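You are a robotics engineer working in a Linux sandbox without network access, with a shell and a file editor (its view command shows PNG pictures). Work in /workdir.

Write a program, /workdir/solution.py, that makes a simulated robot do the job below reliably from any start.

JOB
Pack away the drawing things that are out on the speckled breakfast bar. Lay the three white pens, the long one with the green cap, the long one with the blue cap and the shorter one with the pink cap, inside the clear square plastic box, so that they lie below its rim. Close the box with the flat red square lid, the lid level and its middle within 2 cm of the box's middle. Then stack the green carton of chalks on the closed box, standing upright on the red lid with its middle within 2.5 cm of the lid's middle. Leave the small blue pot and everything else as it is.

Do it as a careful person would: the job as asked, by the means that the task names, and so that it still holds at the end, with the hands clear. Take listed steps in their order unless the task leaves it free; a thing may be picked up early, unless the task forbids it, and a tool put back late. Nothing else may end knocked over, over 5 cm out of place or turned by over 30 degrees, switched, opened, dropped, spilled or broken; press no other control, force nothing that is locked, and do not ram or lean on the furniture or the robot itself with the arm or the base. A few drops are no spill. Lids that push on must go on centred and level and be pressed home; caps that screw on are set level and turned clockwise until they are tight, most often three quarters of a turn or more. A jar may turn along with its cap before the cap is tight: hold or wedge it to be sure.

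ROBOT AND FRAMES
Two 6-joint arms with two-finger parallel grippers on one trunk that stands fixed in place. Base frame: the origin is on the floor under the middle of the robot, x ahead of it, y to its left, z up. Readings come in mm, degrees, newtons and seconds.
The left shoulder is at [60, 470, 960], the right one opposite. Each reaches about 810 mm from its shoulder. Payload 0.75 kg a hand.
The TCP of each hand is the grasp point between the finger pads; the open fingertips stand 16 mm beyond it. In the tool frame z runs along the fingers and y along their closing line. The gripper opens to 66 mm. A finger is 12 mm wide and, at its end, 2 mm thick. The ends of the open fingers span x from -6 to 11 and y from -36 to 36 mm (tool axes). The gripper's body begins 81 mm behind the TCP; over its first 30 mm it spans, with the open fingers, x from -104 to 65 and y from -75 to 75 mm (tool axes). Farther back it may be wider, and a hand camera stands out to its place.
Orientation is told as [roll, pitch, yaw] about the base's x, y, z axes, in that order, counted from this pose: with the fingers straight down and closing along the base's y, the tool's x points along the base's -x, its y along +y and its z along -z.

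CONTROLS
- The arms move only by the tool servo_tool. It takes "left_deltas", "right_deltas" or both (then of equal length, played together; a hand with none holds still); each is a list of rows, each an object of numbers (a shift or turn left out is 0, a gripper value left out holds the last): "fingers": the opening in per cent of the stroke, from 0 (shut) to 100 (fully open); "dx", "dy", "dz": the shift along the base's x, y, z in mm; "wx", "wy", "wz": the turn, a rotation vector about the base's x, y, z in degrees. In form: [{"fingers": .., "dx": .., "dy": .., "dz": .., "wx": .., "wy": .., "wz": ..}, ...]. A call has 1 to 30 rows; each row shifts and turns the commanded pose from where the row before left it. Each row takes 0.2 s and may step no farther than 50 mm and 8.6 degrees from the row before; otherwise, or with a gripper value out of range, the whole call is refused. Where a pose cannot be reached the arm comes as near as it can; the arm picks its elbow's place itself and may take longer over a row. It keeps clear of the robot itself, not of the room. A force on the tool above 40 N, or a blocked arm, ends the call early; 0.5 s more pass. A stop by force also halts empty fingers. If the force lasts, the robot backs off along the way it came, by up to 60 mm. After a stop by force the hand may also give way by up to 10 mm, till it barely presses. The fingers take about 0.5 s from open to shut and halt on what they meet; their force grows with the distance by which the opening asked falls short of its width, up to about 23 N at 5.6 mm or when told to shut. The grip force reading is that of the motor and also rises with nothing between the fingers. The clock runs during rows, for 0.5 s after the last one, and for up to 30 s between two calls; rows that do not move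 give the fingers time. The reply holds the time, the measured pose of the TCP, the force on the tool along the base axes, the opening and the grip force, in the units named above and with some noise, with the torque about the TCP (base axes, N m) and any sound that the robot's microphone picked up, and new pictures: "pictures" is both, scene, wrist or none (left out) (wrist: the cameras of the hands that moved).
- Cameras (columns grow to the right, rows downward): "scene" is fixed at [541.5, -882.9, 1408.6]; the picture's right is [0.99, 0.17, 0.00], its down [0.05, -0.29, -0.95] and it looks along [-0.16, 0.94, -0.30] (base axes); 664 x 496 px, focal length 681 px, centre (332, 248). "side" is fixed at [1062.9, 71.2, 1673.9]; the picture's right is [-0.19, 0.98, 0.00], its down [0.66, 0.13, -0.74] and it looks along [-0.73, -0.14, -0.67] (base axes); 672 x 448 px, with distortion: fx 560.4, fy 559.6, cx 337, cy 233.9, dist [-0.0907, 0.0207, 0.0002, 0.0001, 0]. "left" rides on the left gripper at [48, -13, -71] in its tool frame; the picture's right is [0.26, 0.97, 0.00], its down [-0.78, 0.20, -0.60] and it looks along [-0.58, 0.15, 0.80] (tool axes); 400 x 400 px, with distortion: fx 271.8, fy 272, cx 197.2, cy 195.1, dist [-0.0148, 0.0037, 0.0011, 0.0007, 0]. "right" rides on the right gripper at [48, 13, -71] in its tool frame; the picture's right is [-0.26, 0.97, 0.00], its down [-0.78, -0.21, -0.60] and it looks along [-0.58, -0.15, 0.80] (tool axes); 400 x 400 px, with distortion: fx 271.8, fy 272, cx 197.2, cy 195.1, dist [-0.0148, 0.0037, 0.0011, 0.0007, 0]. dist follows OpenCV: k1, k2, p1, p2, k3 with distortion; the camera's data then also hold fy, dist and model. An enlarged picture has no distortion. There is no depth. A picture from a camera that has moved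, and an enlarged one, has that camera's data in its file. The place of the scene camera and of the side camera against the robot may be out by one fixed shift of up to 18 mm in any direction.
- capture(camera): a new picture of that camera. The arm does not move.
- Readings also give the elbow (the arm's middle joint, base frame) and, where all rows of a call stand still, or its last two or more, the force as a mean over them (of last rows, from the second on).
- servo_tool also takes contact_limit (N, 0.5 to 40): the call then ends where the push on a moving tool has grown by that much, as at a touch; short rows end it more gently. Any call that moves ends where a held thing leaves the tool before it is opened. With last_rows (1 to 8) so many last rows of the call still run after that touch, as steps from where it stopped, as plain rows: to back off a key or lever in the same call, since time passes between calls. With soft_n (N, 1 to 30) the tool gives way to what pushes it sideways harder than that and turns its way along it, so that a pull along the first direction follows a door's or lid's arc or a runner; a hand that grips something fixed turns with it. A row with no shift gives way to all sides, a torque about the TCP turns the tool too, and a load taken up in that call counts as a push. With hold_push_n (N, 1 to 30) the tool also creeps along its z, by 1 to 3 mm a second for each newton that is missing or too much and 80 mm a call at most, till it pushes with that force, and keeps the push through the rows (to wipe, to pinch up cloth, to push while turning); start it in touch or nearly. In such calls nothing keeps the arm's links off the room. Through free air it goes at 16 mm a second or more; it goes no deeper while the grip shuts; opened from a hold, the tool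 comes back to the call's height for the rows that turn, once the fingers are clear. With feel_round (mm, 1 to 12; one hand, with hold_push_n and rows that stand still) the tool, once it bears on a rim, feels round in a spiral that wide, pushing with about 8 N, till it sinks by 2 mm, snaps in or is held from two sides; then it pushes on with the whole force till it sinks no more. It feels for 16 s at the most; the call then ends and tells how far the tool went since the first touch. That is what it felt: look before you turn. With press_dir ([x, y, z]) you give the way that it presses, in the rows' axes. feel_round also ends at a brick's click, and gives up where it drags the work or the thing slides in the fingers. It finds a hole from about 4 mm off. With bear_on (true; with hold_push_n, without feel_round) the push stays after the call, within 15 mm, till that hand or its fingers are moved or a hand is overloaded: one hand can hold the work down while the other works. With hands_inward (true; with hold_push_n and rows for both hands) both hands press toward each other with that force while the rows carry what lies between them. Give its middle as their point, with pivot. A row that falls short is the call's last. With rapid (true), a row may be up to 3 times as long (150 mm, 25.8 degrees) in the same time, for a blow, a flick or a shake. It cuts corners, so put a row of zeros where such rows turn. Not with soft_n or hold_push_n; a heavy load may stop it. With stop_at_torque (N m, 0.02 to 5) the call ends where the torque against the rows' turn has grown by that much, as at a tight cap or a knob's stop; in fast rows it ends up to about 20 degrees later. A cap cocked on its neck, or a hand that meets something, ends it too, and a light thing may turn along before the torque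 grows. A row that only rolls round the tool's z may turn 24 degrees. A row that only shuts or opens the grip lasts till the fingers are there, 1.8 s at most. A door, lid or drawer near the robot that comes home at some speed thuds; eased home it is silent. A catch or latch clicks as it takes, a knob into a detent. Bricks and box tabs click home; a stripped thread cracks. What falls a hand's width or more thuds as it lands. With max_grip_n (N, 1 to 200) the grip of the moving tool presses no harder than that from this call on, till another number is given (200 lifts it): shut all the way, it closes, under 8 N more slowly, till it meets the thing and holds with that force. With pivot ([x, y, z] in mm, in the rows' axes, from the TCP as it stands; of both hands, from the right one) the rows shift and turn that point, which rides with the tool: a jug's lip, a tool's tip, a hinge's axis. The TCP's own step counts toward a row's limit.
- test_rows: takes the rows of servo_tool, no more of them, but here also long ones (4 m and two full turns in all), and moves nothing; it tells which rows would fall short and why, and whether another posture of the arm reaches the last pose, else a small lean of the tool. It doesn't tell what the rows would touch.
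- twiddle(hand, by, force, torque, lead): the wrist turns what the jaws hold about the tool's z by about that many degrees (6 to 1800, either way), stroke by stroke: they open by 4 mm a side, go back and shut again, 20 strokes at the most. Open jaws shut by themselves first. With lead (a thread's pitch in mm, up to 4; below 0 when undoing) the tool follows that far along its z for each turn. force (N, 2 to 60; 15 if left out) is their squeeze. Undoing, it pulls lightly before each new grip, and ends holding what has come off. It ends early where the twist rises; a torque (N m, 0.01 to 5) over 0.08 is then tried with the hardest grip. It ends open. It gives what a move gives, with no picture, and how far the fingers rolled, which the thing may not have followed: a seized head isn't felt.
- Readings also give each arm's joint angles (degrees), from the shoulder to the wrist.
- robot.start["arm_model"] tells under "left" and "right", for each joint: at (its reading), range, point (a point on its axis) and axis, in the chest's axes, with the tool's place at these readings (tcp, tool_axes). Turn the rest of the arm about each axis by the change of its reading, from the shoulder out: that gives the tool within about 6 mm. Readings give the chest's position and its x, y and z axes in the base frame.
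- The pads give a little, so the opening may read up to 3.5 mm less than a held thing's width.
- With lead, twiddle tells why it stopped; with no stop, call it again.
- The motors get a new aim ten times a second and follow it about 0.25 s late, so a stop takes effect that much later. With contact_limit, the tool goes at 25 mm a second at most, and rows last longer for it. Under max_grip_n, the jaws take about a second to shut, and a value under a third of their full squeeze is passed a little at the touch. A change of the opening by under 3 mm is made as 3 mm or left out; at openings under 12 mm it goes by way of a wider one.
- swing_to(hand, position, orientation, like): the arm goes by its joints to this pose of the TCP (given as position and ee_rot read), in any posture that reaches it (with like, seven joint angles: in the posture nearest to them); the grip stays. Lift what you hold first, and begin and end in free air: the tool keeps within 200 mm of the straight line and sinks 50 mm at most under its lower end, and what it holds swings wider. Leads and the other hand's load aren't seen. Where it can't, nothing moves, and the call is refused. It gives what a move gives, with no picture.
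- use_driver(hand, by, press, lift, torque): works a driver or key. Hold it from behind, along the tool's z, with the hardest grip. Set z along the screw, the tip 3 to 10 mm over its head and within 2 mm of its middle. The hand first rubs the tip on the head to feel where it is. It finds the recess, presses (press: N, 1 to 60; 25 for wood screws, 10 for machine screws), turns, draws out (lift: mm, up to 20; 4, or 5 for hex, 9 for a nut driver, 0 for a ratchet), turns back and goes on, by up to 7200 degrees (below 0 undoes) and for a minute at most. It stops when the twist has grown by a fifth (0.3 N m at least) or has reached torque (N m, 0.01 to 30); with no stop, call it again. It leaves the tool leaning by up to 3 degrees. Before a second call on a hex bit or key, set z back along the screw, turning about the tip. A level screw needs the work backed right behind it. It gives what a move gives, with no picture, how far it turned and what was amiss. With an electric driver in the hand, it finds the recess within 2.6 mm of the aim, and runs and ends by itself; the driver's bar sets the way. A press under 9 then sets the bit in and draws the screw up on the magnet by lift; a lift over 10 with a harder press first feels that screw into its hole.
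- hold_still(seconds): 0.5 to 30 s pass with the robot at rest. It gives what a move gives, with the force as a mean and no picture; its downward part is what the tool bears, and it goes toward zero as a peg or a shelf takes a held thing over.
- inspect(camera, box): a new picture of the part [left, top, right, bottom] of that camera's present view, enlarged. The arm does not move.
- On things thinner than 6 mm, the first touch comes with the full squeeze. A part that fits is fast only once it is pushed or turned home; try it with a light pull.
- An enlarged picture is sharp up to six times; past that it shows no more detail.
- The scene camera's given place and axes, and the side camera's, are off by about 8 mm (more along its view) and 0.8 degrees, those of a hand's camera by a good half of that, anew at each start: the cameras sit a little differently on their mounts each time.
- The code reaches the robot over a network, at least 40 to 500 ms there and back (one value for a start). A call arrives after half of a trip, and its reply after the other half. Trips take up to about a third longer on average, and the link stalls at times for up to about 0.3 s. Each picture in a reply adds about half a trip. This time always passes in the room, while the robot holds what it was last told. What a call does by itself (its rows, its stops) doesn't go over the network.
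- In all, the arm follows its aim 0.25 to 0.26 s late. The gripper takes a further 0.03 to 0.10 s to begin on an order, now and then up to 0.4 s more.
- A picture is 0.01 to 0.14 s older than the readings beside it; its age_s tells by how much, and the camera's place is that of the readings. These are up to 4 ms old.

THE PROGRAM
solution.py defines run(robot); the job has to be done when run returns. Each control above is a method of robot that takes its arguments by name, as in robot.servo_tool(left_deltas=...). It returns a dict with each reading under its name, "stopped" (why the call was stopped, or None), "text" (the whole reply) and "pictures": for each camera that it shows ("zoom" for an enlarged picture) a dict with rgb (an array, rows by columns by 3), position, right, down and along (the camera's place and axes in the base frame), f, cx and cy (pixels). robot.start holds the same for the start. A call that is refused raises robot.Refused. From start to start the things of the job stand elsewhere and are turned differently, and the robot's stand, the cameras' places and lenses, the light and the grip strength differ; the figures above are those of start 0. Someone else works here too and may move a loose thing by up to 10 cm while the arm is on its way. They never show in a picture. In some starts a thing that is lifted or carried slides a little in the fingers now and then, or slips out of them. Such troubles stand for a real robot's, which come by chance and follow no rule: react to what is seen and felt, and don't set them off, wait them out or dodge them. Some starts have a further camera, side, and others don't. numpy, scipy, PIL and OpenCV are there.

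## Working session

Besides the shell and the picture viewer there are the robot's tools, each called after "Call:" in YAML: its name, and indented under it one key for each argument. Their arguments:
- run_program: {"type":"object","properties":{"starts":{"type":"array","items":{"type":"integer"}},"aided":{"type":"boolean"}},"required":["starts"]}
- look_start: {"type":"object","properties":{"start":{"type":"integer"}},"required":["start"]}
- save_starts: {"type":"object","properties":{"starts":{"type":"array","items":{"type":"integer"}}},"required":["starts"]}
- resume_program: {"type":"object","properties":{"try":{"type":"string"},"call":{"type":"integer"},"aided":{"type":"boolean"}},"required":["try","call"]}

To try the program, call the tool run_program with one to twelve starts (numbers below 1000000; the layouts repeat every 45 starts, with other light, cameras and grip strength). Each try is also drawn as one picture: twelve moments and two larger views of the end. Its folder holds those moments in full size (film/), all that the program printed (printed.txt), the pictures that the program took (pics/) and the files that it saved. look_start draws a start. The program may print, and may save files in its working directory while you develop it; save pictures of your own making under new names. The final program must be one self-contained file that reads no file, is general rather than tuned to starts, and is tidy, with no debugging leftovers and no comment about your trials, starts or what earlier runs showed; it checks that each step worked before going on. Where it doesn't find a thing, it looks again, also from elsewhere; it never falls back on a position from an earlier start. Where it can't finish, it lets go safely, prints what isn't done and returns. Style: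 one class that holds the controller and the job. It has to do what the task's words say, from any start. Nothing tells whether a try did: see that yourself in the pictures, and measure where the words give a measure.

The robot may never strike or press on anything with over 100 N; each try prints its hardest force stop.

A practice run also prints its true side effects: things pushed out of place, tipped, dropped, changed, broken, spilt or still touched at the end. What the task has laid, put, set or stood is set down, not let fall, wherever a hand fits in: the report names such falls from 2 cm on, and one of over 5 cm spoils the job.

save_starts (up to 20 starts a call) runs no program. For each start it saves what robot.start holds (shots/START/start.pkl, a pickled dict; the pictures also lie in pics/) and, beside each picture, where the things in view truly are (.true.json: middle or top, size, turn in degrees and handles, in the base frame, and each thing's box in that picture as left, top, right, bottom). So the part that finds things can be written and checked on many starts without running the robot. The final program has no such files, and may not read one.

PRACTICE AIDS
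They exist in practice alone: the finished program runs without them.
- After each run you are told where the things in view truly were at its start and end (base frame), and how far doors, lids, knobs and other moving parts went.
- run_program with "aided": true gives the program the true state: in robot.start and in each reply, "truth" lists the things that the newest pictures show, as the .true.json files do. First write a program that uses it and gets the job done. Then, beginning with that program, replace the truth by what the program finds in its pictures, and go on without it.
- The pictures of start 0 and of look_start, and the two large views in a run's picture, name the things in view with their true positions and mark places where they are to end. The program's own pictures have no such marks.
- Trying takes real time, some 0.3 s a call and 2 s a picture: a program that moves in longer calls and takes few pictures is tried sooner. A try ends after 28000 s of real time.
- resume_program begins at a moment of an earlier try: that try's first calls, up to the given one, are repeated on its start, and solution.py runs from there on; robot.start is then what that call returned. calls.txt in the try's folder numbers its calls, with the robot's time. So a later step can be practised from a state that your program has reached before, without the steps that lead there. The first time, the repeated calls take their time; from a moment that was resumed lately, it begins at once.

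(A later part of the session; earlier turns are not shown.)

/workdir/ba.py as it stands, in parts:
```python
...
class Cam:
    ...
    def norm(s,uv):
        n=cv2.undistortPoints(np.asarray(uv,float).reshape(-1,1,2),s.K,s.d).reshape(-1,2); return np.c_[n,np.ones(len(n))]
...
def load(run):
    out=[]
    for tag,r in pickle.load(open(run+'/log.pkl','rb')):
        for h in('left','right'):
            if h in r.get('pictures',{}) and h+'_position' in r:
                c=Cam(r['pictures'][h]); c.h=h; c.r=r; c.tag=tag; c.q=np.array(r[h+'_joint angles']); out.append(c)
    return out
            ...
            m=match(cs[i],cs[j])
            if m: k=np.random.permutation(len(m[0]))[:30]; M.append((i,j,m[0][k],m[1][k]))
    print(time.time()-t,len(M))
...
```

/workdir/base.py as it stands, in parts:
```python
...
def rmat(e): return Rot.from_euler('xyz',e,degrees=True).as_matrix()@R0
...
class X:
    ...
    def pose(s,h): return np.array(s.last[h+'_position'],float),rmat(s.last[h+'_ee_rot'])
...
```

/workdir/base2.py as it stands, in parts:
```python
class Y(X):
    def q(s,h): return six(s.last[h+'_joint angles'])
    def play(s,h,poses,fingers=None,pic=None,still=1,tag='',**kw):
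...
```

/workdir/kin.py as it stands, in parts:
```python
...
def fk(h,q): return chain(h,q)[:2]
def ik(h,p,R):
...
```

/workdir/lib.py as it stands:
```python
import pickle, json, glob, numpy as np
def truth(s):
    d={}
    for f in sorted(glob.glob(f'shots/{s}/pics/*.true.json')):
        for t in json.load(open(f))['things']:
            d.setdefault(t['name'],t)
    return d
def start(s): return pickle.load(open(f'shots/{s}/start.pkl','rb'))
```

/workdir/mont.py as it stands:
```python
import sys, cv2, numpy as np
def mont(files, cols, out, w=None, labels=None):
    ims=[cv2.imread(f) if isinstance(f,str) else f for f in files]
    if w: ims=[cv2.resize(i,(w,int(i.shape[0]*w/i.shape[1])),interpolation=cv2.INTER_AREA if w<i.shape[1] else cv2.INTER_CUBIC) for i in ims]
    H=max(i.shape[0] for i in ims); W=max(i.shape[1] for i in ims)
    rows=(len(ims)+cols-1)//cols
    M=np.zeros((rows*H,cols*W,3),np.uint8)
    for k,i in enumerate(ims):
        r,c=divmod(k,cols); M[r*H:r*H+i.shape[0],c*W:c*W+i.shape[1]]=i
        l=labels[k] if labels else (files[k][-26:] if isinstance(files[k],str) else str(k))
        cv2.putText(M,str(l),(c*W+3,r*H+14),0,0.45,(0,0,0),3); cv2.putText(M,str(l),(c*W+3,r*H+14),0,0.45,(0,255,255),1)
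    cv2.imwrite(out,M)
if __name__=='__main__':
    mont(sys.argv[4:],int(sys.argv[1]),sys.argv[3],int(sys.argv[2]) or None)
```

View /workdir/v/a.png

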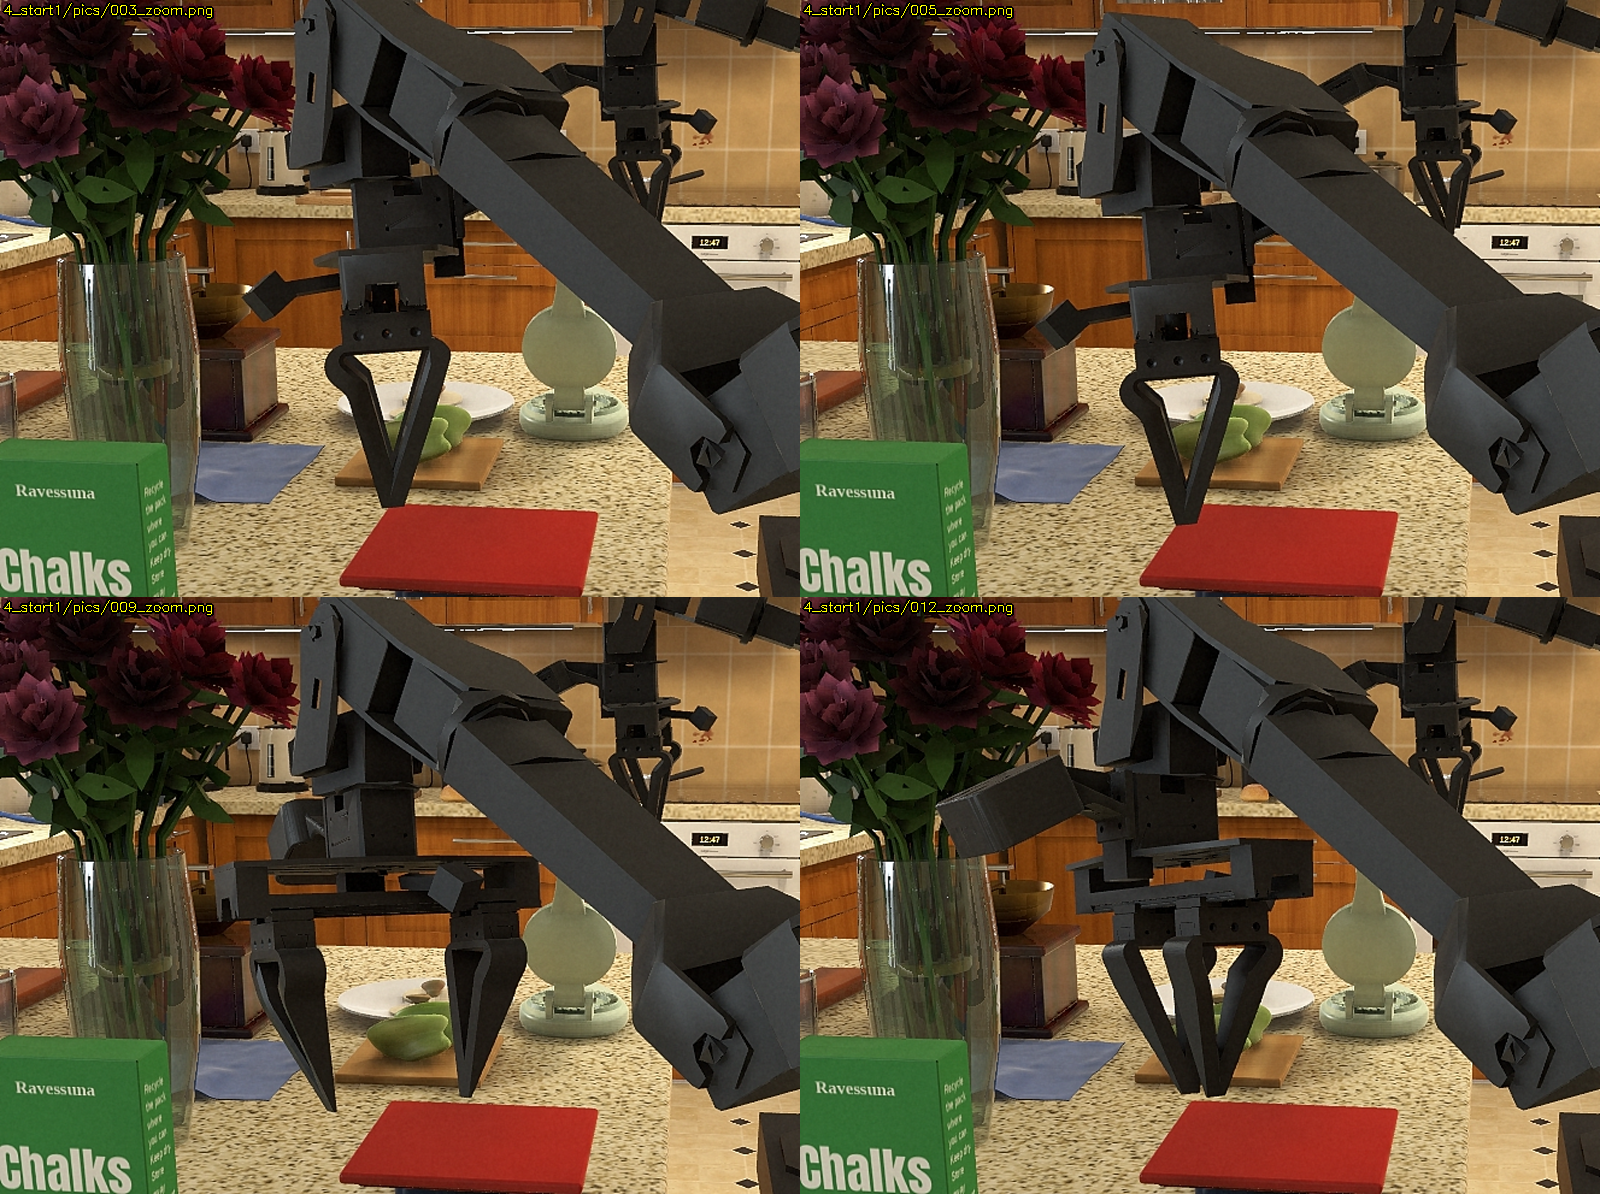

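View /workdir/v/b.png

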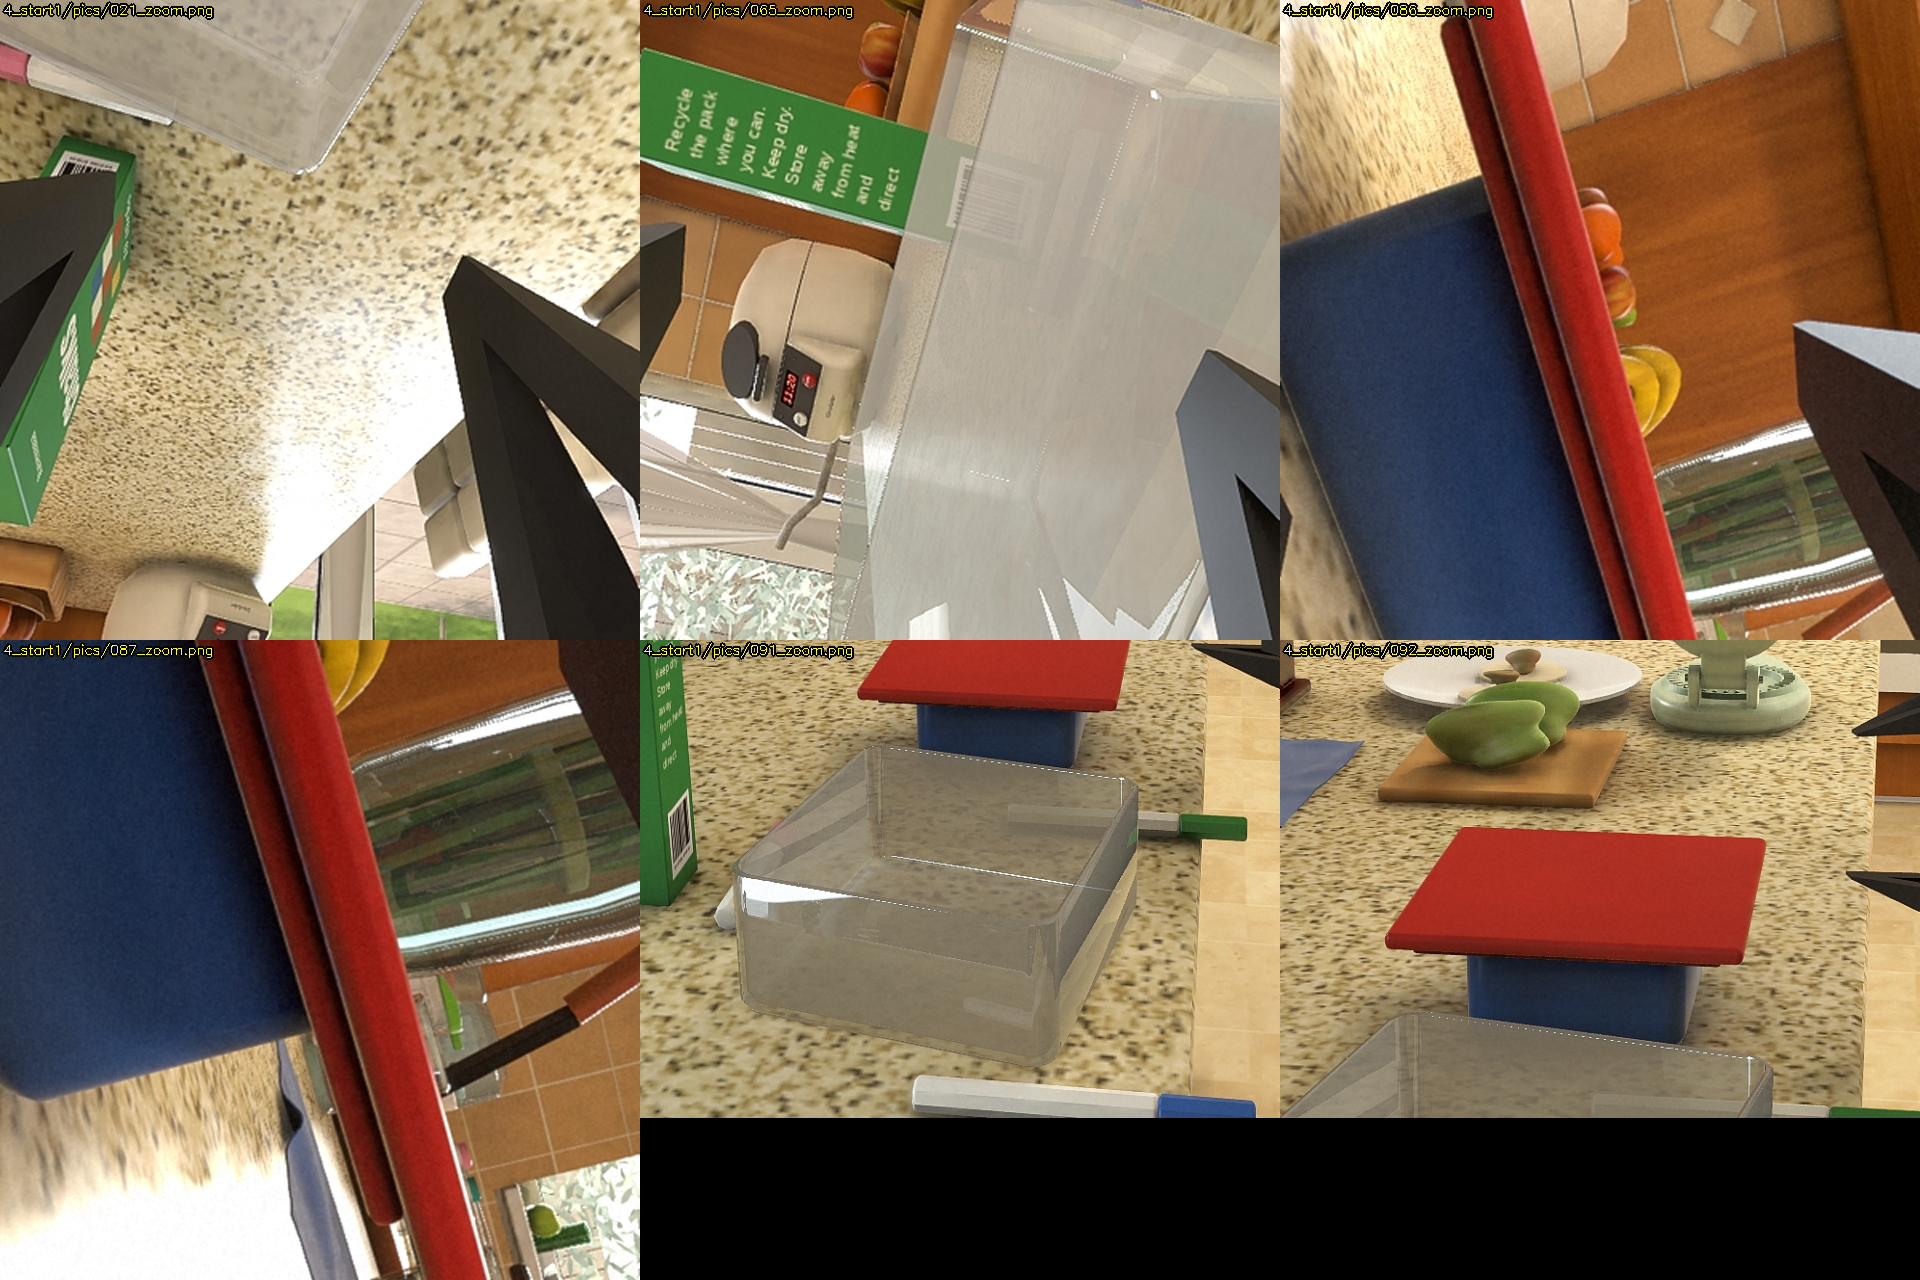

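```bash
cd /workdir; python3 -c "
import pickle
L=pickle.load(open('runs/004_start1/log.pkl','rb'))
for i,(t,r) in enumerate(L):
    ex=[l for l in r['text'].split('\n') if ' hand ' in l]
    if ex or (i<12 and 'left_joint angles' in r): print(i,t,r['time'],r.get('left_joint angles'),ex)
"; sed -i 's/s=least_squares(f,np.zeros(6\*len(cs)),loss=.soft_l1.,max_nfev=25)/s=least_squares(f,np.zeros(6*len(cs)),loss="soft_l1",max_nfev=12)/; s/\[:30\]; M.append/[:12]; M.append/' ba.py; python3 ba.py runs/004_start1 | cut -c1-130
```

```text
0 start 0.0 [49.0, 2.0, 0.0, 65.2, 0.0, 113.2, 49.0] []
1 shape 6.5 [45.5, 37.1, 0.0, 26.6, -5.9, 125.4, -125.2] []
3 shape 9.2 [45.2, 37.0, 0.0, 29.5, -5.4, 122.9, -125.2] []
5 shape 13.6 [46.0, 37.2, 0.0, 26.2, -8.7, 125.9, -38.7] ['left hand out of reach, approached as far as the arm can: row 14 (row 14: joint 5 at its end (1 is at the shoulder); short by 2.0 mm and 7.0 degrees)']
6 shape 15.3 [46.0, 37.2, 0.0, 27.5, -8.5, 125.9, -14.8] ['left hand out of reach, approached as far as the arm can: row 4 (row 4: joint 5 at its end (1 is at the shoulder); short by 2.0 mm and 3.0 degrees)']
8 shape 20.1 [46.3, 37.2, 0.0, 26.6, -9.0, 125.8, 87.7] ['left hand out of reach, approached as far as the arm can: row 16 (row 16: joint 5 at its end (1 is at the shoulder); short by 3.0 mm and 3.0 degrees)']
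10 open 24.1 [44.4, 7.1, 0.0, 73.1, -12.6, 87.2, 43.7] []
11 open 26.3 [44.4, 6.9, 0.0, 73.4, -12.8, 87.0, 43.4] []
13.487904071807861 [2462, 2038, 1067, 973, 2228, 1838, 2581, 2555, 2484, 2441, 2379, 2538, 1982, 2189, 2336, 2451, 2578, 1145, 260
102.0719530582428 387
133.53543734550476 0.9181568418079294
0 left 27 [ 286.7  209.1 1174.2] dtcp [-2.3 -1.5 -1.3] drot [-0.8  1.8 -0.5] [ 49.    2.    0.   65.2   0.  113.2  49. ]
1 right 10 [ 300.6 -469.7 1158.6] dtcp [-2.  -1.8 -1.2] drot [-0.4  1.3 -1.4] [  0.  -19.2   0.   90.7   0.  108.9  -0.2]
2 left 22 [ 398.2  149.8 1100.1] dtcp [-1.  -1.4  2.1] drot [-1.2  0.8 -0.3] [  45.5   37.1    0.    26.6   -5.9  125.4 -125.2]
3 left 22 [ 402.6  147.1 1086.9] dtcp [-0.8 -1.6  2.6] drot [-1.3  0.8 -0.1] [  45.2   37.     0.    29.5   -5.4  122.9 -125.2]
4 left 33 [ 398.8  153.9 1096.5] dtcp [-2.2 -0.4  0.2] drot [-0.8  1.3 -0.2] [ 46.   37.2   0.   27.5  -8.5 125.9 -14.8]
5 left 22 [ 398.9  152.6 1100.1] dtcp [-2.3 -1.8 -1.4] drot [-0.9  2.2 -0.5] [ 46.3  37.2   0.   26.6  -9.  125.8  87.7]
6 left 22 [ 400.8  196.8 1111.4] dtcp [-3.4 -1.2 -3.3] drot [-1.3  2.6  0.2] [ 44.4   7.1   0.   73.1 -12.6  87.2  43.7]
7 left 23 [ 401.   197.8 1111.4] dtcp [-3.2 -1.2 -3.4] drot [-1.3  2.6  0.3] [ 44.4   6.9   0.   73.4 -12.8  87.   43.4]
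8 left 23 [ 400.7  197.8 1111.5] dtcp [-3.3 -1.2 -3.4] drot [-1.3  2.6  0.2] [ 44.4   6.8   0.   73.5 -12.7  86.9  43.4]
9 left 24 [ 400.5  197.9 1111.6] dtcp [-3.2 -1.2 -3.5] drot [-1.3  2.6  0.2] [ 44.4   6.7   0.   73.5 -12.6  86.9  43.4]
10 left 24 [ 400.6  198.1 1112.1] dtcp [-3.2 -1.1 -3.4] drot [-1.3  2.6  0.3] [ 44.4   6.7   0.   73.5 -12.6  86.9  43.4]
11 left 22 [ 400.4  198.4 1112.6] dtcp [-3.3 -1.3 -3.4] drot [-1.4  2.6  0.2] [ 44.4   6.6   0.   73.5 -12.7  87.   43.4]
12 left 21 [ 379.   250.9 1103.8] dtcp [-2.6 -3.7 -1.8] drot [-2.3  1.8 -0.2] [ 35.5   6.4   0.   73.6  -2.  100.4  95. ]
13 left 33 [ 380.2  253.9 1106.8] dtcp [-0.6 -2.6  2.2] drot [-1.8  1.4  0.2] [ 33.9   7.8   0.   71.3   0.3 103.2 -65. ]
14 left 27 [ 352.8  101.4 1118.7] dtcp [-1.5  0.5  0.7] drot [-0.6  1.4  0.4] [ 39.7  25.6   0.   47.3  30.6 107.6   4.1]
15 left 22 [ 452.2  143.6 1134.3] dtcp [-2.4  0.8 -5.9] drot [-1.3  3.5  1. ] [ 51.   14.    0.   65.7 -30.8  76.8  50.8]
16 left 22 [ 330.   300.  1060.5] dtcp [-0.2 -4.1 -2. ] drot [-2.5  0.5 -0.2] [ 35.6   9.4   0.   82.2  -6.  115.   31.8]
17 left 19 [ 326.3  105.5 1086.7] dtcp [-1.4  0.2  2.1] drot [-1.2  1.4  0.6] [ 57.6  21.1   0.   56.3  -8.9 104.1 -94.1]
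18 left 21 [420.  297.4 989.9] dtcp [-1.  -4.6  0.4] drot [-2.6  0.9 -0.1] [26.1 10.5  0.  90.1 -0.9 82.  -4.7]
19 left 23 [ 333.   196.  1148.8] dtcp [-3.6 -1.8 -3.3] drot [-1.7  2.8  0.4] [ 60.6  -4.6   0.   84.9 -31.1  86.2 149.5]
20 left 23 [ 329.   303.3 1128.1] dtcp [-1.7 -3.6 -1.6] drot [-2.3  1.4 -0.3] [ 30.7  -5.5   0.   83.3   1.7 104.3  32.5]
21 left 23 [ 333.   299.3 1121.3] dtcp [-1.8 -3.5 -1.9] drot [-2.4  1.5 -0.2] [ 31.9  -6.4   0.   85.6   0.3 100.4  31.7]
22 left 23 [ 197.9  300.1 1127.5] dtcp [-1.4  2.5 -4.1] drot [0.7 3.  1.4] [ 114.9  -41.1    0.   150.4  -87.    99.6 -160.8]
23 left 13 [ 230.2  203.9 1001.9] dtcp [-1.5  1.8 -0.3] drot [-1.8 -0.1  1.4] [  95.8   -0.5    0.   150.1  -99.8   84.3 -119.8]
24 left 16 [250.4 149.5 979.7] dtcp [0.1 6.2 0.3] drot [ 0.2 -0.4  3.1] [  87.2    7.9    0.   146.  -116.6   77.6 -113.4]
25 left 26 [ 251.7  294.6 1142.6] dtcp [-2.1 -2.1 -3.2] drot [-1.5  2.3 -0.4] [ 54.4 -24.6   0.  100.2 -15.7  93.9  52. ]
26 right 14 [ 296.7 -251.5 1149.5] dtcp [-0.7 -5.   0.1] drot [-2.2  0.3 -2.3] [ 43.   -4.6   0.   78.1  -0.6 106.7  43. ]
27 right 29 [ 352.5  -98.7 1119.9] dtcp [ 1.  -6.5 -1.7] drot [-2.5  0.5 -3.9] [ 51.6  30.4   0.   33.8   0.3 115.9  12.2]
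28 right 17 [ 402.  -145.7 1086. ] dtcp [-0.5 -4.7 -1. ] drot [-0.6  0.3 -3.1] [ 53.4   9.9   0.   77.2 -24.6  76.9  54.5]
29 right 14 [ 376.5 -203.3 1094.9] dtcp [-2.8 -2.8  1. ] drot [-1.4  0.5 -2.4] [41.  10.9  0.  69.2 -1.8 99.  91.3]
30 right 16 [ 330.9 -101.4 1078.8] dtcp [ 3.4 -2.  -0.4] drot [-2.3 -0.8 -4.5] [ 58.   21.6   0.   57.2 -10.2 102.2 -93.6]
31 right 29 [ 333.2    6.5 1080.9] dtcp [-0.  -5.6 -4.8] drot [-3.6  1.9 -2.1] [53.1 21.6  0.  61.9 20.9 72.1 50.9]
32 right 16 [ 331.5 -199.7 1058.2] dtcp [ 0.3 -5.   0.2] drot [-2.7 -0.1 -1.7] [ 40.4  17.2   0.   69.7   9.2 111.5  22.7]
33 right 14 [ 277.6 -201.3 1126. ] dtcp [-0.1 -4.5  0.7] drot [-1.1 -0.4 -2.6] [ 61.4  -8.8   0.   89.7 -18.2  89.8  58.9]
34 right 13 [ 229.  -134.9 1089.2] dtcp [ 1.1  4.2 -0.3] drot [ 2.5 -0.7  2.2] [  94.9   -3.1    0.   129.3  -96.8   82.7 -142.1]
35 right 9 [ 258.8 -118.7 1002.3] dtcp [1.8 4.7 0.2] drot [ 2.3 -0.8  2.6] [  88.5   11.1    0.   132.7 -105.2   79.6 -125.1]
36 right 7 [ 275.8 -102.6  948.4] dtcp [2.  4.3 2.6] drot [ 2.6 -2.   2.1] [  85.4   22.8    0.   129.6 -109.3   80.4 -117. ]
37 right 10 [ 265.  -115.7  984.7] dtcp [1.9 4.5 1.4] drot [ 2.8 -1.6  2.3] [  87.4   14.1    0.   132.  -105.6   78.8 -122.8]
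38 right 0 [ 260.2 -121.  1001. ] dtcp [0. 0. 0.] drot [0. 0. 0.] [  88.4   10.3    0.   132.5 -103.6   78.4   53.5]
```

```bash
cd /workdir; cat base.py kin.py base2.py > solution.py; cat >> solution.py <<'E'
def run(robot):
    x=Y(robot); np.set_printoptions(precision=2,suppress=True,linewidth=200)
    h='left'; qc=x.q(h); cmd=x.pose(h); D=[]
    def to(q,n=None,still=1,tag=''):
        nonlocal qc,cmd
        n=n or int(np.ceil(np.abs(q-qc).max()/3))+1
        P=[cmd]+[fk(h,qc+(q-qc)*t) for t in np.linspace(0,1,n+1)[1:]]
        r=x.play(h,P,still=still); qc=q.copy(); cmd=P[-1]
        print(tag,qc,x.q(h)-qc,x.pose(h)[0]-cmd[0],r[h+'_wrist_force']); D.append((tag,qc,x.q(h)))
    for p,e in (([330,300,1080],[0,0,0]),([330,0,1060],[-20,-10,0])):
        q0=[q for q in ik(h,np.array(p,float),rmat(e)) if q[4]>0][0]; s=np.array([1,1,1,1,1,1.])
        to(q0-3*s,tag='far'); to(q0,tag='up'); to(q0,n=1,tag='wait'); to(q0,n=10,tag='wait')
        for k in range(1,4): to(q0+0.2*k*s,n=1,tag='fwd')
        for k in range(1,9): to(q0+(0.6-0.4*k)*s,n=1,tag='back')
        to(q0+3*s,tag='far'); to(q0,n=6,tag='down'); to(q0+3*s,n=1,tag='fast')
        to(q0,n=1,tag='fast')
    pickle.dump(D,open('log.pkl','wb'))
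E
```

```text
(no output)
```

Call:
run_program:
  starts: [0,7]

```text
start 0: the program crashed; ended at 29 s after 18 calls; force stops 0; side effects: none; picture: runs/005_start0/film.png
truly, at the start (base frame, mm): green felt pen middle [362.0, 70.0, 916.0], turned 90.0 degrees; food box middle [398.0, 181.0, 945.0], turned 98.0 degrees; blue felt pen middle [362.0, 320.0, 916.0], turned 90.0 degrees; pink marker pen middle [550.0, 152.0, 917.0], turned 0.0 degrees; food box lid middle [450.0, -50.0, 966.0], turned 0.0 degrees; chalks box middle [655.0, 96.0, 1000.0], turned 0.0 degrees; dumpling press lever middle [430.0, -539.0, 1023.0], turned to 105.0 degrees (shut 0.0, open 105.0); dumpling press middle [430.0, -642.0, 935.0], turned 0.0 degrees; lettuce heart middle [564.0, -474.0, 942.0], turned 0.0 degrees; lettuce heart middle [571.0, -416.0, 940.0], turned 3.0 degrees; salad board middle [565.0, -440.0, 915.0], turned 0.0 degrees; snack pot middle [450.0, -50.0, 935.0], turned 0.0 degrees; filled dumpling wrapper middle [600.0, -605.0, 931.0], turned 0.0 degrees; blue-sprig dumpling plate middle [600.0, -640.0, 919.0], turned 86.0 degrees; filled dumpling wrapper middle [600.0, -675.0, 931.0], turned 0.0 degrees
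truly, at the end (base frame, mm): green felt pen middle [362.0, 70.0, 916.0], turned 90.0 degrees; food box middle [398.0, 181.0, 945.0], turned 98.0 degrees; blue felt pen middle [362.0, 320.0, 916.0], turned 90.0 degrees; pink marker pen middle [550.0, 152.0, 917.0], turned 0.0 degrees; food box lid middle [450.0, -50.0, 966.0], turned 0.0 degrees; chalks box middle [655.0, 96.0, 1000.0], turned 0.0 degrees; dumpling press lever middle [430.0, -539.0, 1023.0], turned to 105.0 degrees (shut 0.0, open 105.0); dumpling press middle [430.0, -642.0, 935.0], turned 0.0 degrees; lettuce heart middle [564.0, -474.0, 942.0], turned 0.0 degrees; lettuce heart middle [571.0, -416.0, 940.0], turned 3.0 degrees; salad board middle [565.0, -440.0, 915.0], turned 0.0 degrees; snack pot middle [450.0, -50.0, 935.0], turned 0.0 degrees; filled dumpling wrapper middle [600.0, -605.0, 931.0], turned 0.0 degrees; blue-sprig dumpling plate middle [600.0, -640.0, 919.0], turned 86.0 degrees; filled dumpling wrapper middle [600.0, -675.0, 931.0], turned 0.0 degrees
truly, parts that move: dumpling press lever turns from 0 (shut) to 105 (open) degrees: 105 at the start, 105 to 105 on the way, 105 at the end
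0.3   0.3  -0.7 ] [-0.4  3.1  6.7] [-0.9, 1.2, 3.7]
fwd [32.4  -7.39 94.98  0.2  93.   32.4 ] [-0.6  -1.01 -0.28  0.3   0.1  -0.6 ] [-0.25  2.73  7.45] [1.4, 0.3, 7.1]
fwd [32.6  -7.19 95.18  0.4  93.2  32.6 ] [-0.3  -1.11  0.02  0.1  -0.1  -0.5 ] [-1.08  2.44  5.88] [0.5, 1.8, 5.4]
fwd [32.8  -6.99 95.38  0.6  93.4  32.8 ] [-0.4  -1.01  0.02  0.1  -0.1  -0.6 ] [-0.39  2.64  5.79] [0.5, 0.2, 4.7]
back [32.4  -7.39 94.98  0.2  93.   32.4 ] [-0.1  -0.61  0.42  0.3   0.2  -0.3 ] [-3.05  1.53  1.35] [-2.2, -0.7, 0.1]
back [32.   -7.79 94.58 -0.2  92.6  32.  ] [-0.2  -0.21  0.62  0.5   0.5  -0.4 ] [-3.74  1.65 -1.97] [-7.5, 4.5, -8.6]
back [31.6  -8.19 94.18 -0.6  92.2  31.6 ] [-0.1   0.19  0.92  0.3  -0.   -0.2 ] [-2.56  0.8  -6.07] [-0.4, -0.5, -5.0]
back [31.2  -8.59 93.78 -1.   91.8  31.2 ] [-0.2   0.59  1.02  0.4   0.1  -0.3 ] [-1.72  0.87 -8.24] [0.1, -1.8, -5.3]
back [30.8  -8.99 93.38 -1.4  91.4  30.8 ] [-0.3   0.69  1.02  0.5   0.2  -0.4 ] [-1.8   0.98 -9.6 ] [0.7, -1.7, -6.8]
back [30.4  -9.39 92.98 -1.8  91.   30.4 ] [-0.2   0.89  0.82  0.3   0.3  -0.3 ] [-0.8   0.61 -9.33] [0.6, -0.8, -6.9]
back [30.   -9.79 92.58 -2.2  90.6  30.  ] [-0.3   0.69  0.72  0.4  -0.   -0.4 ] [-0.22  0.57 -7.53] [3.0, -2.7, -3.3]
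back [ 29.6  -10.19  92.18  -2.6   90.2   29.6 ] [-0.3   0.69  0.82  0.5  -0.   -0.4 ] [-0.17  0.16 -8.41] [3.8, -4.0, -3.1]
far [35.2  -4.59 97.78  3.   95.8  35.2 ] [-0.4  -1.41  0.32  0.   -0.3  -0.4 ] [-0.37  3.13  6.11] [2.1, -0.4, 5.3]
down [32.2  -7.59 94.78 -0.   92.8  32.2 ] [-0.3   0.89  1.02  0.5   0.1  -0.4 ] [-1.5  1.1 -9.7] [-0.1, -1.6, -8.9]
Traceback (most recent call last):
  File "solution.py", line 116, in run
    to(q0+3*s,tag='far'); to(q0,n=6,tag='down'); to(q0+3*s,n=1,tag='fast')
                                                 ~~^^^^^^^^^^^^^^^^^^^^^^^
  File "solution.py", line 109, in to
    r=x.play(h,P,still=still); qc=q.copy(); cmd=P[-1]
  File "solution.py", line 75, in play
    r=s.rec(tag,s.r.servo_tool(**a,**kw))
                ~~~~~~~~~~~~~~^^^^^^^^^^
Refused: row 1 steps farther than a row can; nothing moved

start 7: the program crashed; ended at 23 s after 18 calls; force stops 0; side effects: none; picture: runs/005_start7/film.png
truly, at the start (base frame, mm): green felt pen middle [362.0, 70.0, 916.0], turned 90.0 degrees; food box middle [431.0, 180.0, 945.0], turned -167.0 degrees; blue felt pen middle [362.0, 320.0, 916.0], turned 90.0 degrees; pink marker pen middle [550.0, 152.0, 917.0], turned 0.0 degrees; food box lid middle [450.0, -50.0, 966.0], turned 0.0 degrees; chalks box middle [643.0, 191.0, 1000.0], turned 0.0 degrees; dumpling press lever middle [430.0, -539.0, 1023.0], turned to 105.0 degrees (shut 0.0, open 105.0); dumpling press middle [430.0, -642.0, 935.0], turned 0.0 degrees; lettuce heart middle [564.0, -474.0, 942.0], turned 0.0 degrees; lettuce heart middle [571.0, -416.0, 940.0], turned 3.0 degrees; salad board middle [565.0, -440.0, 915.0], turned 0.0 degrees; snack pot middle [450.0, -50.0, 935.0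], turned 0.0 degrees; filled dumpling wrapper middle [600.0, -605.0, 931.0], turned 0.0 degrees; blue-sprig dumpling plate middle [600.0, -640.0, 919.0], turned 86.0 degrees; filled dumpling wrapper middle [600.0, -675.0, 931.0], turned 0.0 degrees
truly, at the end (base frame, mm): green felt pen middle [362.0, 70.0, 916.0], turned 90.0 degrees; food box middle [431.0, 180.0, 945.0], turned -167.0 degrees; blue felt pen middle [362.0, 320.0, 916.0], turned 90.0 degrees; pink marker pen middle [550.0, 152.0, 917.0], turned 0.0 degrees; food box lid middle [450.0, -50.0, 966.0], turned 0.0 degrees; chalks box middle [643.0, 191.0, 1000.0], turned 0.0 degrees; dumpling press lever middle [430.0, -539.0, 1023.0], turned to 105.0 degrees (shut 0.0, open 105.0); dumpling press middle [430.0, -642.0, 935.0], turned 0.0 degrees; lettuce heart middle [564.0, -474.0, 942.0], turned 0.0 degrees; lettuce heart middle [571.0, -416.0, 940.0], turned 3.0 degrees; salad board middle [565.0, -440.0, 915.0], turned 0.0 degrees; snack pot middle [450.0, -50.0, 935.0], turned 0.0 degrees; filled dumpling wrapper middle [600.0, -605.0, 931.0], turned 0.0 degrees; blue-sprig dumpling plate middle [600.0, -640.0, 919.0], turned 86.0 degrees; filled dumpling wrapper middle [600.0, -675.0, 931.0], turned 0.0 degrees
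truly, parts that move: dumpling press lever turns from 0 (shut) to 105 (open) degrees: 105 at the start, 105 to 105 on the way, 105 at the end
01 -0.08  0.3   0.1  -0.4 ] [-0.9  2.6  6.3] [0.2, 1.5, 3.3]
fwd [32.4  -7.39 94.98  0.2  93.   32.4 ] [-0.6  -1.21  0.02  0.3  -0.1  -0.4 ] [-0.75  3.23  6.65] [1.7, 0.2, 5.4]
fwd [32.6  -7.19 95.18  0.4  93.2  32.6 ] [-0.3  -1.01  0.22  0.1  -0.1  -0.1 ] [-1.58  2.14  4.98] [-2.8, 2.5, 0.7]
fwd [32.8  -6.99 95.38  0.6  93.4  32.8 ] [-0.4  -1.11  0.02  0.1  -0.2  -0.2 ] [-0.19  2.34  5.99] [1.1, -0.3, 4.6]
back [32.4  -7.39 94.98  0.2  93.   32.4 ] [ 0.   -0.61  0.42  0.4   0.1   0.1 ] [-3.15  0.63  1.35] [0.9, -1.9, 2.1]
back [32.   -7.79 94.58 -0.2  92.6  32.  ] [-0.1  -0.21  0.82  0.2   0.2   0.1 ] [-3.74  1.95 -2.67] [-3.4, 1.0, -3.7]
back [31.6  -8.19 94.18 -0.6  92.2  31.6 ] [-0.2   0.09  0.92  0.6   0.2  -0.1 ] [-2.96  1.1  -5.37] [-3.1, 0.4, -6.2]
back [31.2  -8.59 93.78 -1.   91.8  31.2 ] [-0.2   0.49  0.92  0.7   0.2  -0.1 ] [-2.52 -0.03 -7.54] [0.3, -1.2, -5.8]
back [30.8  -8.99 93.38 -1.4  91.4  30.8 ] [0.   0.49 1.12 0.5  0.1  0.  ] [-2.6   0.18 -8.3 ] [-0.3, -1.5, -6.0]
back [30.4  -9.39 92.98 -1.8  91.   30.4 ] [-0.1   0.59  1.02  0.4   0.1  -0.1 ] [-2.1   0.31 -8.73] [-0.2, -1.8, -6.2]
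back [30.   -9.79 92.58 -2.2  90.6  30.  ] [-0.1   0.59  1.02  0.4   0.1  -0.1 ] [-1.82 -0.03 -8.83] [1.2, -2.0, -5.2]
back [ 29.6  -10.19  92.18  -2.6   90.2   29.6 ] [-0.2   0.69  0.92  0.5   0.2  -0.3 ] [-1.27 -0.04 -8.91] [0.8, -1.8, -7.2]
far [35.2  -4.59 97.78  3.   95.8  35.2 ] [-0.3  -0.91  0.02  0.1  -0.2  -0.3 ] [0.13 1.53 4.41] [0.8, 0.6, 2.6]
down [32.2  -7.59 94.78 -0.   92.8  32.2 ] [-0.2   0.59  0.72  0.3   0.4  -0.1 ] [-1.8  1.1 -6.6] [2.3, -1.7, -5.2]
Traceback (most recent call last):
  File "solution.py", line 116, in run
    to(q0+3*s,tag='far'); to(q0,n=6,tag='down'); to(q0+3*s,n=1,tag='fast')
                                                 ~~^^^^^^^^^^^^^^^^^^^^^^^
  File "solution.py", line 109, in to
    r=x.play(h,P,still=still); qc=q.copy(); cmd=P[-1]
  File "solution.py", line 75, in play
    r=s.rec(tag,s.r.servo_tool(**a,**kw))
                ~~~~~~~~~~~~~~^^^^^^^^^^
Refused: row 1 steps farther than a row can; nothing moved
```

```bash
cd /workdir; cat > fing.py <<'E'
from lib import *
from ba import Cam, rmat
import cv2
from mont import mont
np.set_printoptions(precision=1,suppress=True,linewidth=200)
out=[]
for h in('left','right'):
    acc=np.zeros((400,400))
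    P={1:[], -1:[]}
    for s in range(30):
        st=start(s); c=Cam(st['pictures'][h]); m=(cv2.GaussianBlur(c.rgb.max(-1),(0,0),0.8)<75).astype(np.uint8)
        m=cv2.morphologyEx(m,cv2.MORPH_OPEN,np.ones((3,3))); acc+=m
        if s<3:
            p=np.array(st[h+'_position']); R=rmat(st[h+'_ee_rot']); print(h,R.T@(c.p-p),np.round(R.T@c.R,3).T.tolist(),c.K[0,0],c.K[:2,2],c.d)
    im=cv2.resize((acc/30*255).astype(np.uint8),None,fx=2,fy=2); im=cv2.applyColorMap(im,cv2.COLORMAP_JET)
    # median silhouette back-projected on the pad planes
    m=(acc>=15).astype(np.uint8); c.p=R.T@(c.p-p)*0+np.array([48,-13 if h=='left' else 13,-71.]); c.R=rmat(st[h+'_ee_rot']).T@c.R
    for k in cv2.findContours(m,cv2.RETR_EXTERNAL,cv2.CHAIN_APPROX_NONE)[0]:
        if cv2.contourArea(k)<3000: continue
        a=cv2.approxPolyDP(k,1.5,True)[:,0]; sg=1 if a[:,0].mean()>200 else -1
        d=c.norm(a)@c.R.T; X=c.p+d*((33*sg-c.p[1])/d[:,1:2])
        print(h,sg,[(u.tolist(),np.round(x,1).tolist()) for u,x in zip(a,X)])
    out.append(im)
mont(out,2,'v/a.png')
E
python3 fing.py
```

```text
left [ 48.6 -11.8 -70.6] [[0.254, 0.967, -0.0], [-0.776, 0.204, -0.596], [-0.577, 0.152, 0.803]] 271.8 [197.2 195.1] [-0.  0.  0.  0.  0.]
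left [ 48.4 -13.7 -70.4] [[0.255, 0.967, 0.001], [-0.775, 0.205, -0.598], [-0.579, 0.152, 0.801]] 271.8 [197.2 195.1] [-0.  0.  0.  0.  0.]
left [ 47.1 -12.4 -70.9] [[0.256, 0.967, 0.0], [-0.777, 0.206, -0.596], [-0.576, 0.152, 0.803]] 271.8 [197.2 195.1] [-0.  0.  0.  0.  0.]
left 1 [([283, 173], [2.9, 33.0, 17.8]), ([279, 180], [-0.6, 33.0, 18.0]), ([277, 179], [-1.4, 33.0, 19.9]), ([276, 186], [-3.4, 33.0, 17.9]), ([294, 284], [-12.3, 33.0, -21.5]), ([291, 285], [-13.8, 33.0, -20.8]), ([293, 305], [-15.8, 33.0, -26.2]), ([298, 323], [-16.1, 33.0, -31.6]), ([302, 324], [-14.5, 33.0, -32.7]), ([300, 328], [-15.9, 33.0, -33.1]), ([304, 330], [-14.4, 33.0, -34.3]), ([317, 399], [-17.6, 33.0, -48.9]), ([399, 399], [4.6, 33.0, -55.3]), ([399, 370], [7.5, 33.0, -52.0]), ([395, 362], [7.5, 33.0, -50.8]), ([397, 371], [7.0, 33.0, -52.0]), ([393, 364], [6.9, 33.0, -50.9]), ([388, 364], [6.0, 33.0, -50.5]), ([381, 341], [7.0, 33.0, -47.0]), ([375, 330], [6.9, 33.0, -44.9]), ([378, 328], [7.8, 33.0, -44.9]), ([370, 317], [7.3, 33.0, -42.5]), ([372, 313], [8.2, 33.0, -42.2]), ([376, 313], [9.1, 33.0, -42.6]), ([382, 318], [9.7, 33.0, -44.0]), ([388, 320], [10.7, 33.0, -44.9]), ([388, 317], [11.0, 33.0, -44.5]), ([392, 321], [11.3, 33.0, -45.4]), ([399, 321], [12.6, 33.0, -46.1]), ([399, 224], [24.0, 33.0, -33.0]), ([396, 225], [23.4, 33.0, -32.7]), ([389, 221], [22.8, 33.0, -31.0]), ([389, 218], [23.2, 33.0, -30.5]), ([385, 219], [22.5, 33.0, -30.0]), ([382, 214], [22.6, 33.0, -28.6]), ([367, 206], [21.2, 33.0, -24.3]), ([360, 205], [20.0, 33.0, -22.5]), ([354, 197], [20.0, 33.0, -19.5]), ([343, 192], [18.5, 33.0, -15.4]), ([341, 194], [17.7, 33.0, -15.2]), ([337, 189], [17.6, 33.0, -12.9]), ([319, 182], [14.2, 33.0, -4.6]), ([294, 168], [8.6, 33.0, 12.2])]
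left -1 [([99, 122], [11.8, -33.0, 4.9]), ([97, 125], [11.7, -33.0, 3.0]), ([97, 122], [12.7, -33.0, 2.8]), ([91, 121], [15.2, -33.0, -2.8]), ([91, 119], [15.8, -33.0, -2.9]), ([83, 121], [17.8, -33.0, -9.1]), ([72, 114], [22.1, -33.0, -16.0]), ([68, 116], [22.5, -33.0, -18.2]), ([62, 115], [23.8, -33.0, -21.1]), ([60, 120], [23.2, -33.0, -22.1]), ([58, 117], [24.1, -33.0, -22.9]), ([53, 117], [24.9, -33.0, -24.9]), ([53, 121], [24.2, -33.0, -25.0]), ([46, 124], [24.8, -33.0, -27.7]), ([38, 124], [25.9, -33.0, -30.3]), ([26, 119], [28.0, -33.0, -33.6]), ([23, 121], [28.0, -33.0, -34.4]), ([20, 118], [28.7, -33.0, -35.1]), ([17, 122], [28.5, -33.0, -35.9]), ([11, 122], [29.0, -33.0, -37.3]), ([9, 119], [29.6, -33.0, -37.6]), ([0, 126], [29.5, -33.0, -39.6]), ([0, 323], [-1.3, -33.0, -48.3]), ([16, 297], [-1.5, -33.0, -43.5]), ([24, 289], [-2.8, -33.0, -41.0]), ([25, 292], [-4.0, -33.0, -40.9]), ([26, 290], [-3.9, -33.0, -40.5]), ([28, 291], [-5.1, -33.0, -40.0]), ([28, 301], [-7.7, -33.0, -40.5]), ([31, 296], [-7.8, -33.0, -39.4]), ([33, 300], [-9.9, -33.0, -38.9]), ([44, 278], [-9.5, -33.0, -33.8]), ([42, 271], [-6.4, -33.0, -34.2]), ([46, 271], [-8.6, -33.0, -32.6]), ([52, 263], [-9.5, -33.0, -29.6]), ([50, 257], [-6.5, -33.0, -30.3]), ([57, 255], [-10.0, -33.0, -26.8]), ([59, 252], [-10.2, -33.0, -25.6]), ([59, 258], [-12.3, -33.0, -25.8]), ([64, 250], [-12.9, -33.0, -22.7]), ([66, 252], [-15.1, -33.0, -21.4]), ([69, 251], [-17.1, -33.0, -19.4]), ([72, 247], [-17.9, -33.0, -17.1]), ([72, 238], [-14.3, -33.0, -17.0]), ([67, 237], [-10.3, -33.0, -20.4]), ([68, 228], [-7.7, -33.0, -19.6]), ([72, 222], [-8.2, -33.0, -16.8]), ([69, 209], [-1.9, -33.0, -18.7]), ([74, 207], [-4.1, -33.0, -15.3]), ([79, 196], [-3.3, -33.0, -11.5]), ([77, 191], [-0.4, -33.0, -13.0]), ([83, 180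], [-0.0, -33.0, -8.3]), ([84, 185], [-2.4, -33.0, -7.4]), ([98, 152], [1.4, -33.0, 5.6]), ([99, 137], [6.5, -33.0, 5.8]), ([101, 135], [6.2, -33.0, 8.0])]
right [ 47.4  12.7 -70.5] [[-0.256, 0.967, -0.001], [-0.776, -0.206, -0.596], [-0.576, -0.152, 0.803]] 271.8 [197.2 195.1] [-0.  0.  0.  0.  0.]
right [ 48.4  12.9 -70.4] [[-0.257, 0.966, -0.0], [-0.775, -0.206, -0.597], [-0.577, -0.153, 0.802]] 271.8 [197.2 195.1] [-0.  0.  0.  0.  0.]
right [ 48.2  12.5 -70.7] [[-0.257, 0.967, 0.0], [-0.776, -0.206, -0.596], [-0.576, -0.153, 0.803]] 271.8 [197.2 195.1] [-0.  0.  0.  0.  0.]
right -1 [([100, 165], [9.4, -33.0, 13.0]), ([0, 219], [24.0, -33.0, -31.7]), ([0, 300], [14.2, -33.0, -43.0]), ([18, 282], [12.9, -33.0, -38.3]), ([21, 284], [12.1, -33.0, -38.2]), ([27, 275], [11.9, -33.0, -35.9]), ([28, 277], [11.5, -33.0, -36.1]), ([41, 266], [10.0, -33.0, -32.1]), ([43, 269], [9.1, -33.0, -32.2]), ([25, 305], [8.7, -33.0, -40.8]), ([21, 308], [9.2, -33.0, -41.7]), ([23, 308], [8.8, -33.0, -41.5]), ([16, 322], [8.6, -33.0, -44.2]), ([13, 323], [9.1, -33.0, -44.7]), ([0, 346], [9.2, -33.0, -48.9]), ([0, 399], [3.9, -33.0, -55.1]), ([63, 399], [-12.4, -33.0, -50.5]), ([67, 386], [-12.3, -33.0, -48.1]), ([71, 385], [-13.6, -33.0, -47.4]), ([69, 381], [-12.4, -33.0, -47.0]), ([72, 380], [-13.3, -33.0, -46.5]), ([73, 376], [-13.2, -33.0, -45.7]), ([71, 375], [-12.4, -33.0, -45.8]), ([74, 373], [-13.3, -33.0, -45.1]), ([76, 356], [-12.0, -33.0, -41.9]), ([79, 352], [-12.6, -33.0, -40.7]), ([77, 344], [-10.9, -33.0, -39.6]), ([82, 336], [-11.7, -33.0, -37.2]), ([79, 333], [-10.2, -33.0, -37.2]), ([83, 329], [-11.2, -33.0, -35.7]), ([113, 186], [-0.7, -33.0, 14.0]), ([107, 170], [5.5, -33.0, 15.8])]
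right 1 [([292, 123], [9.8, 33.0, 8.9]), ([290, 134], [4.5, 33.0, 12.3]), ([287, 134], [2.6, 33.0, 16.4]), ([288, 142], [-0.2, 33.0, 15.8]), ([346, 249], [-3.5, 33.0, -30.5]), ([355, 272], [-5.5, 33.0, -35.1]), ([369, 293], [-4.6, 33.0, -40.7]), ([399, 350], [-5.5, 33.0, -50.7]), ([399, 132], [29.1, 33.0, -40.5]), ([314, 121], [18.4, 33.0, -10.8])]
```

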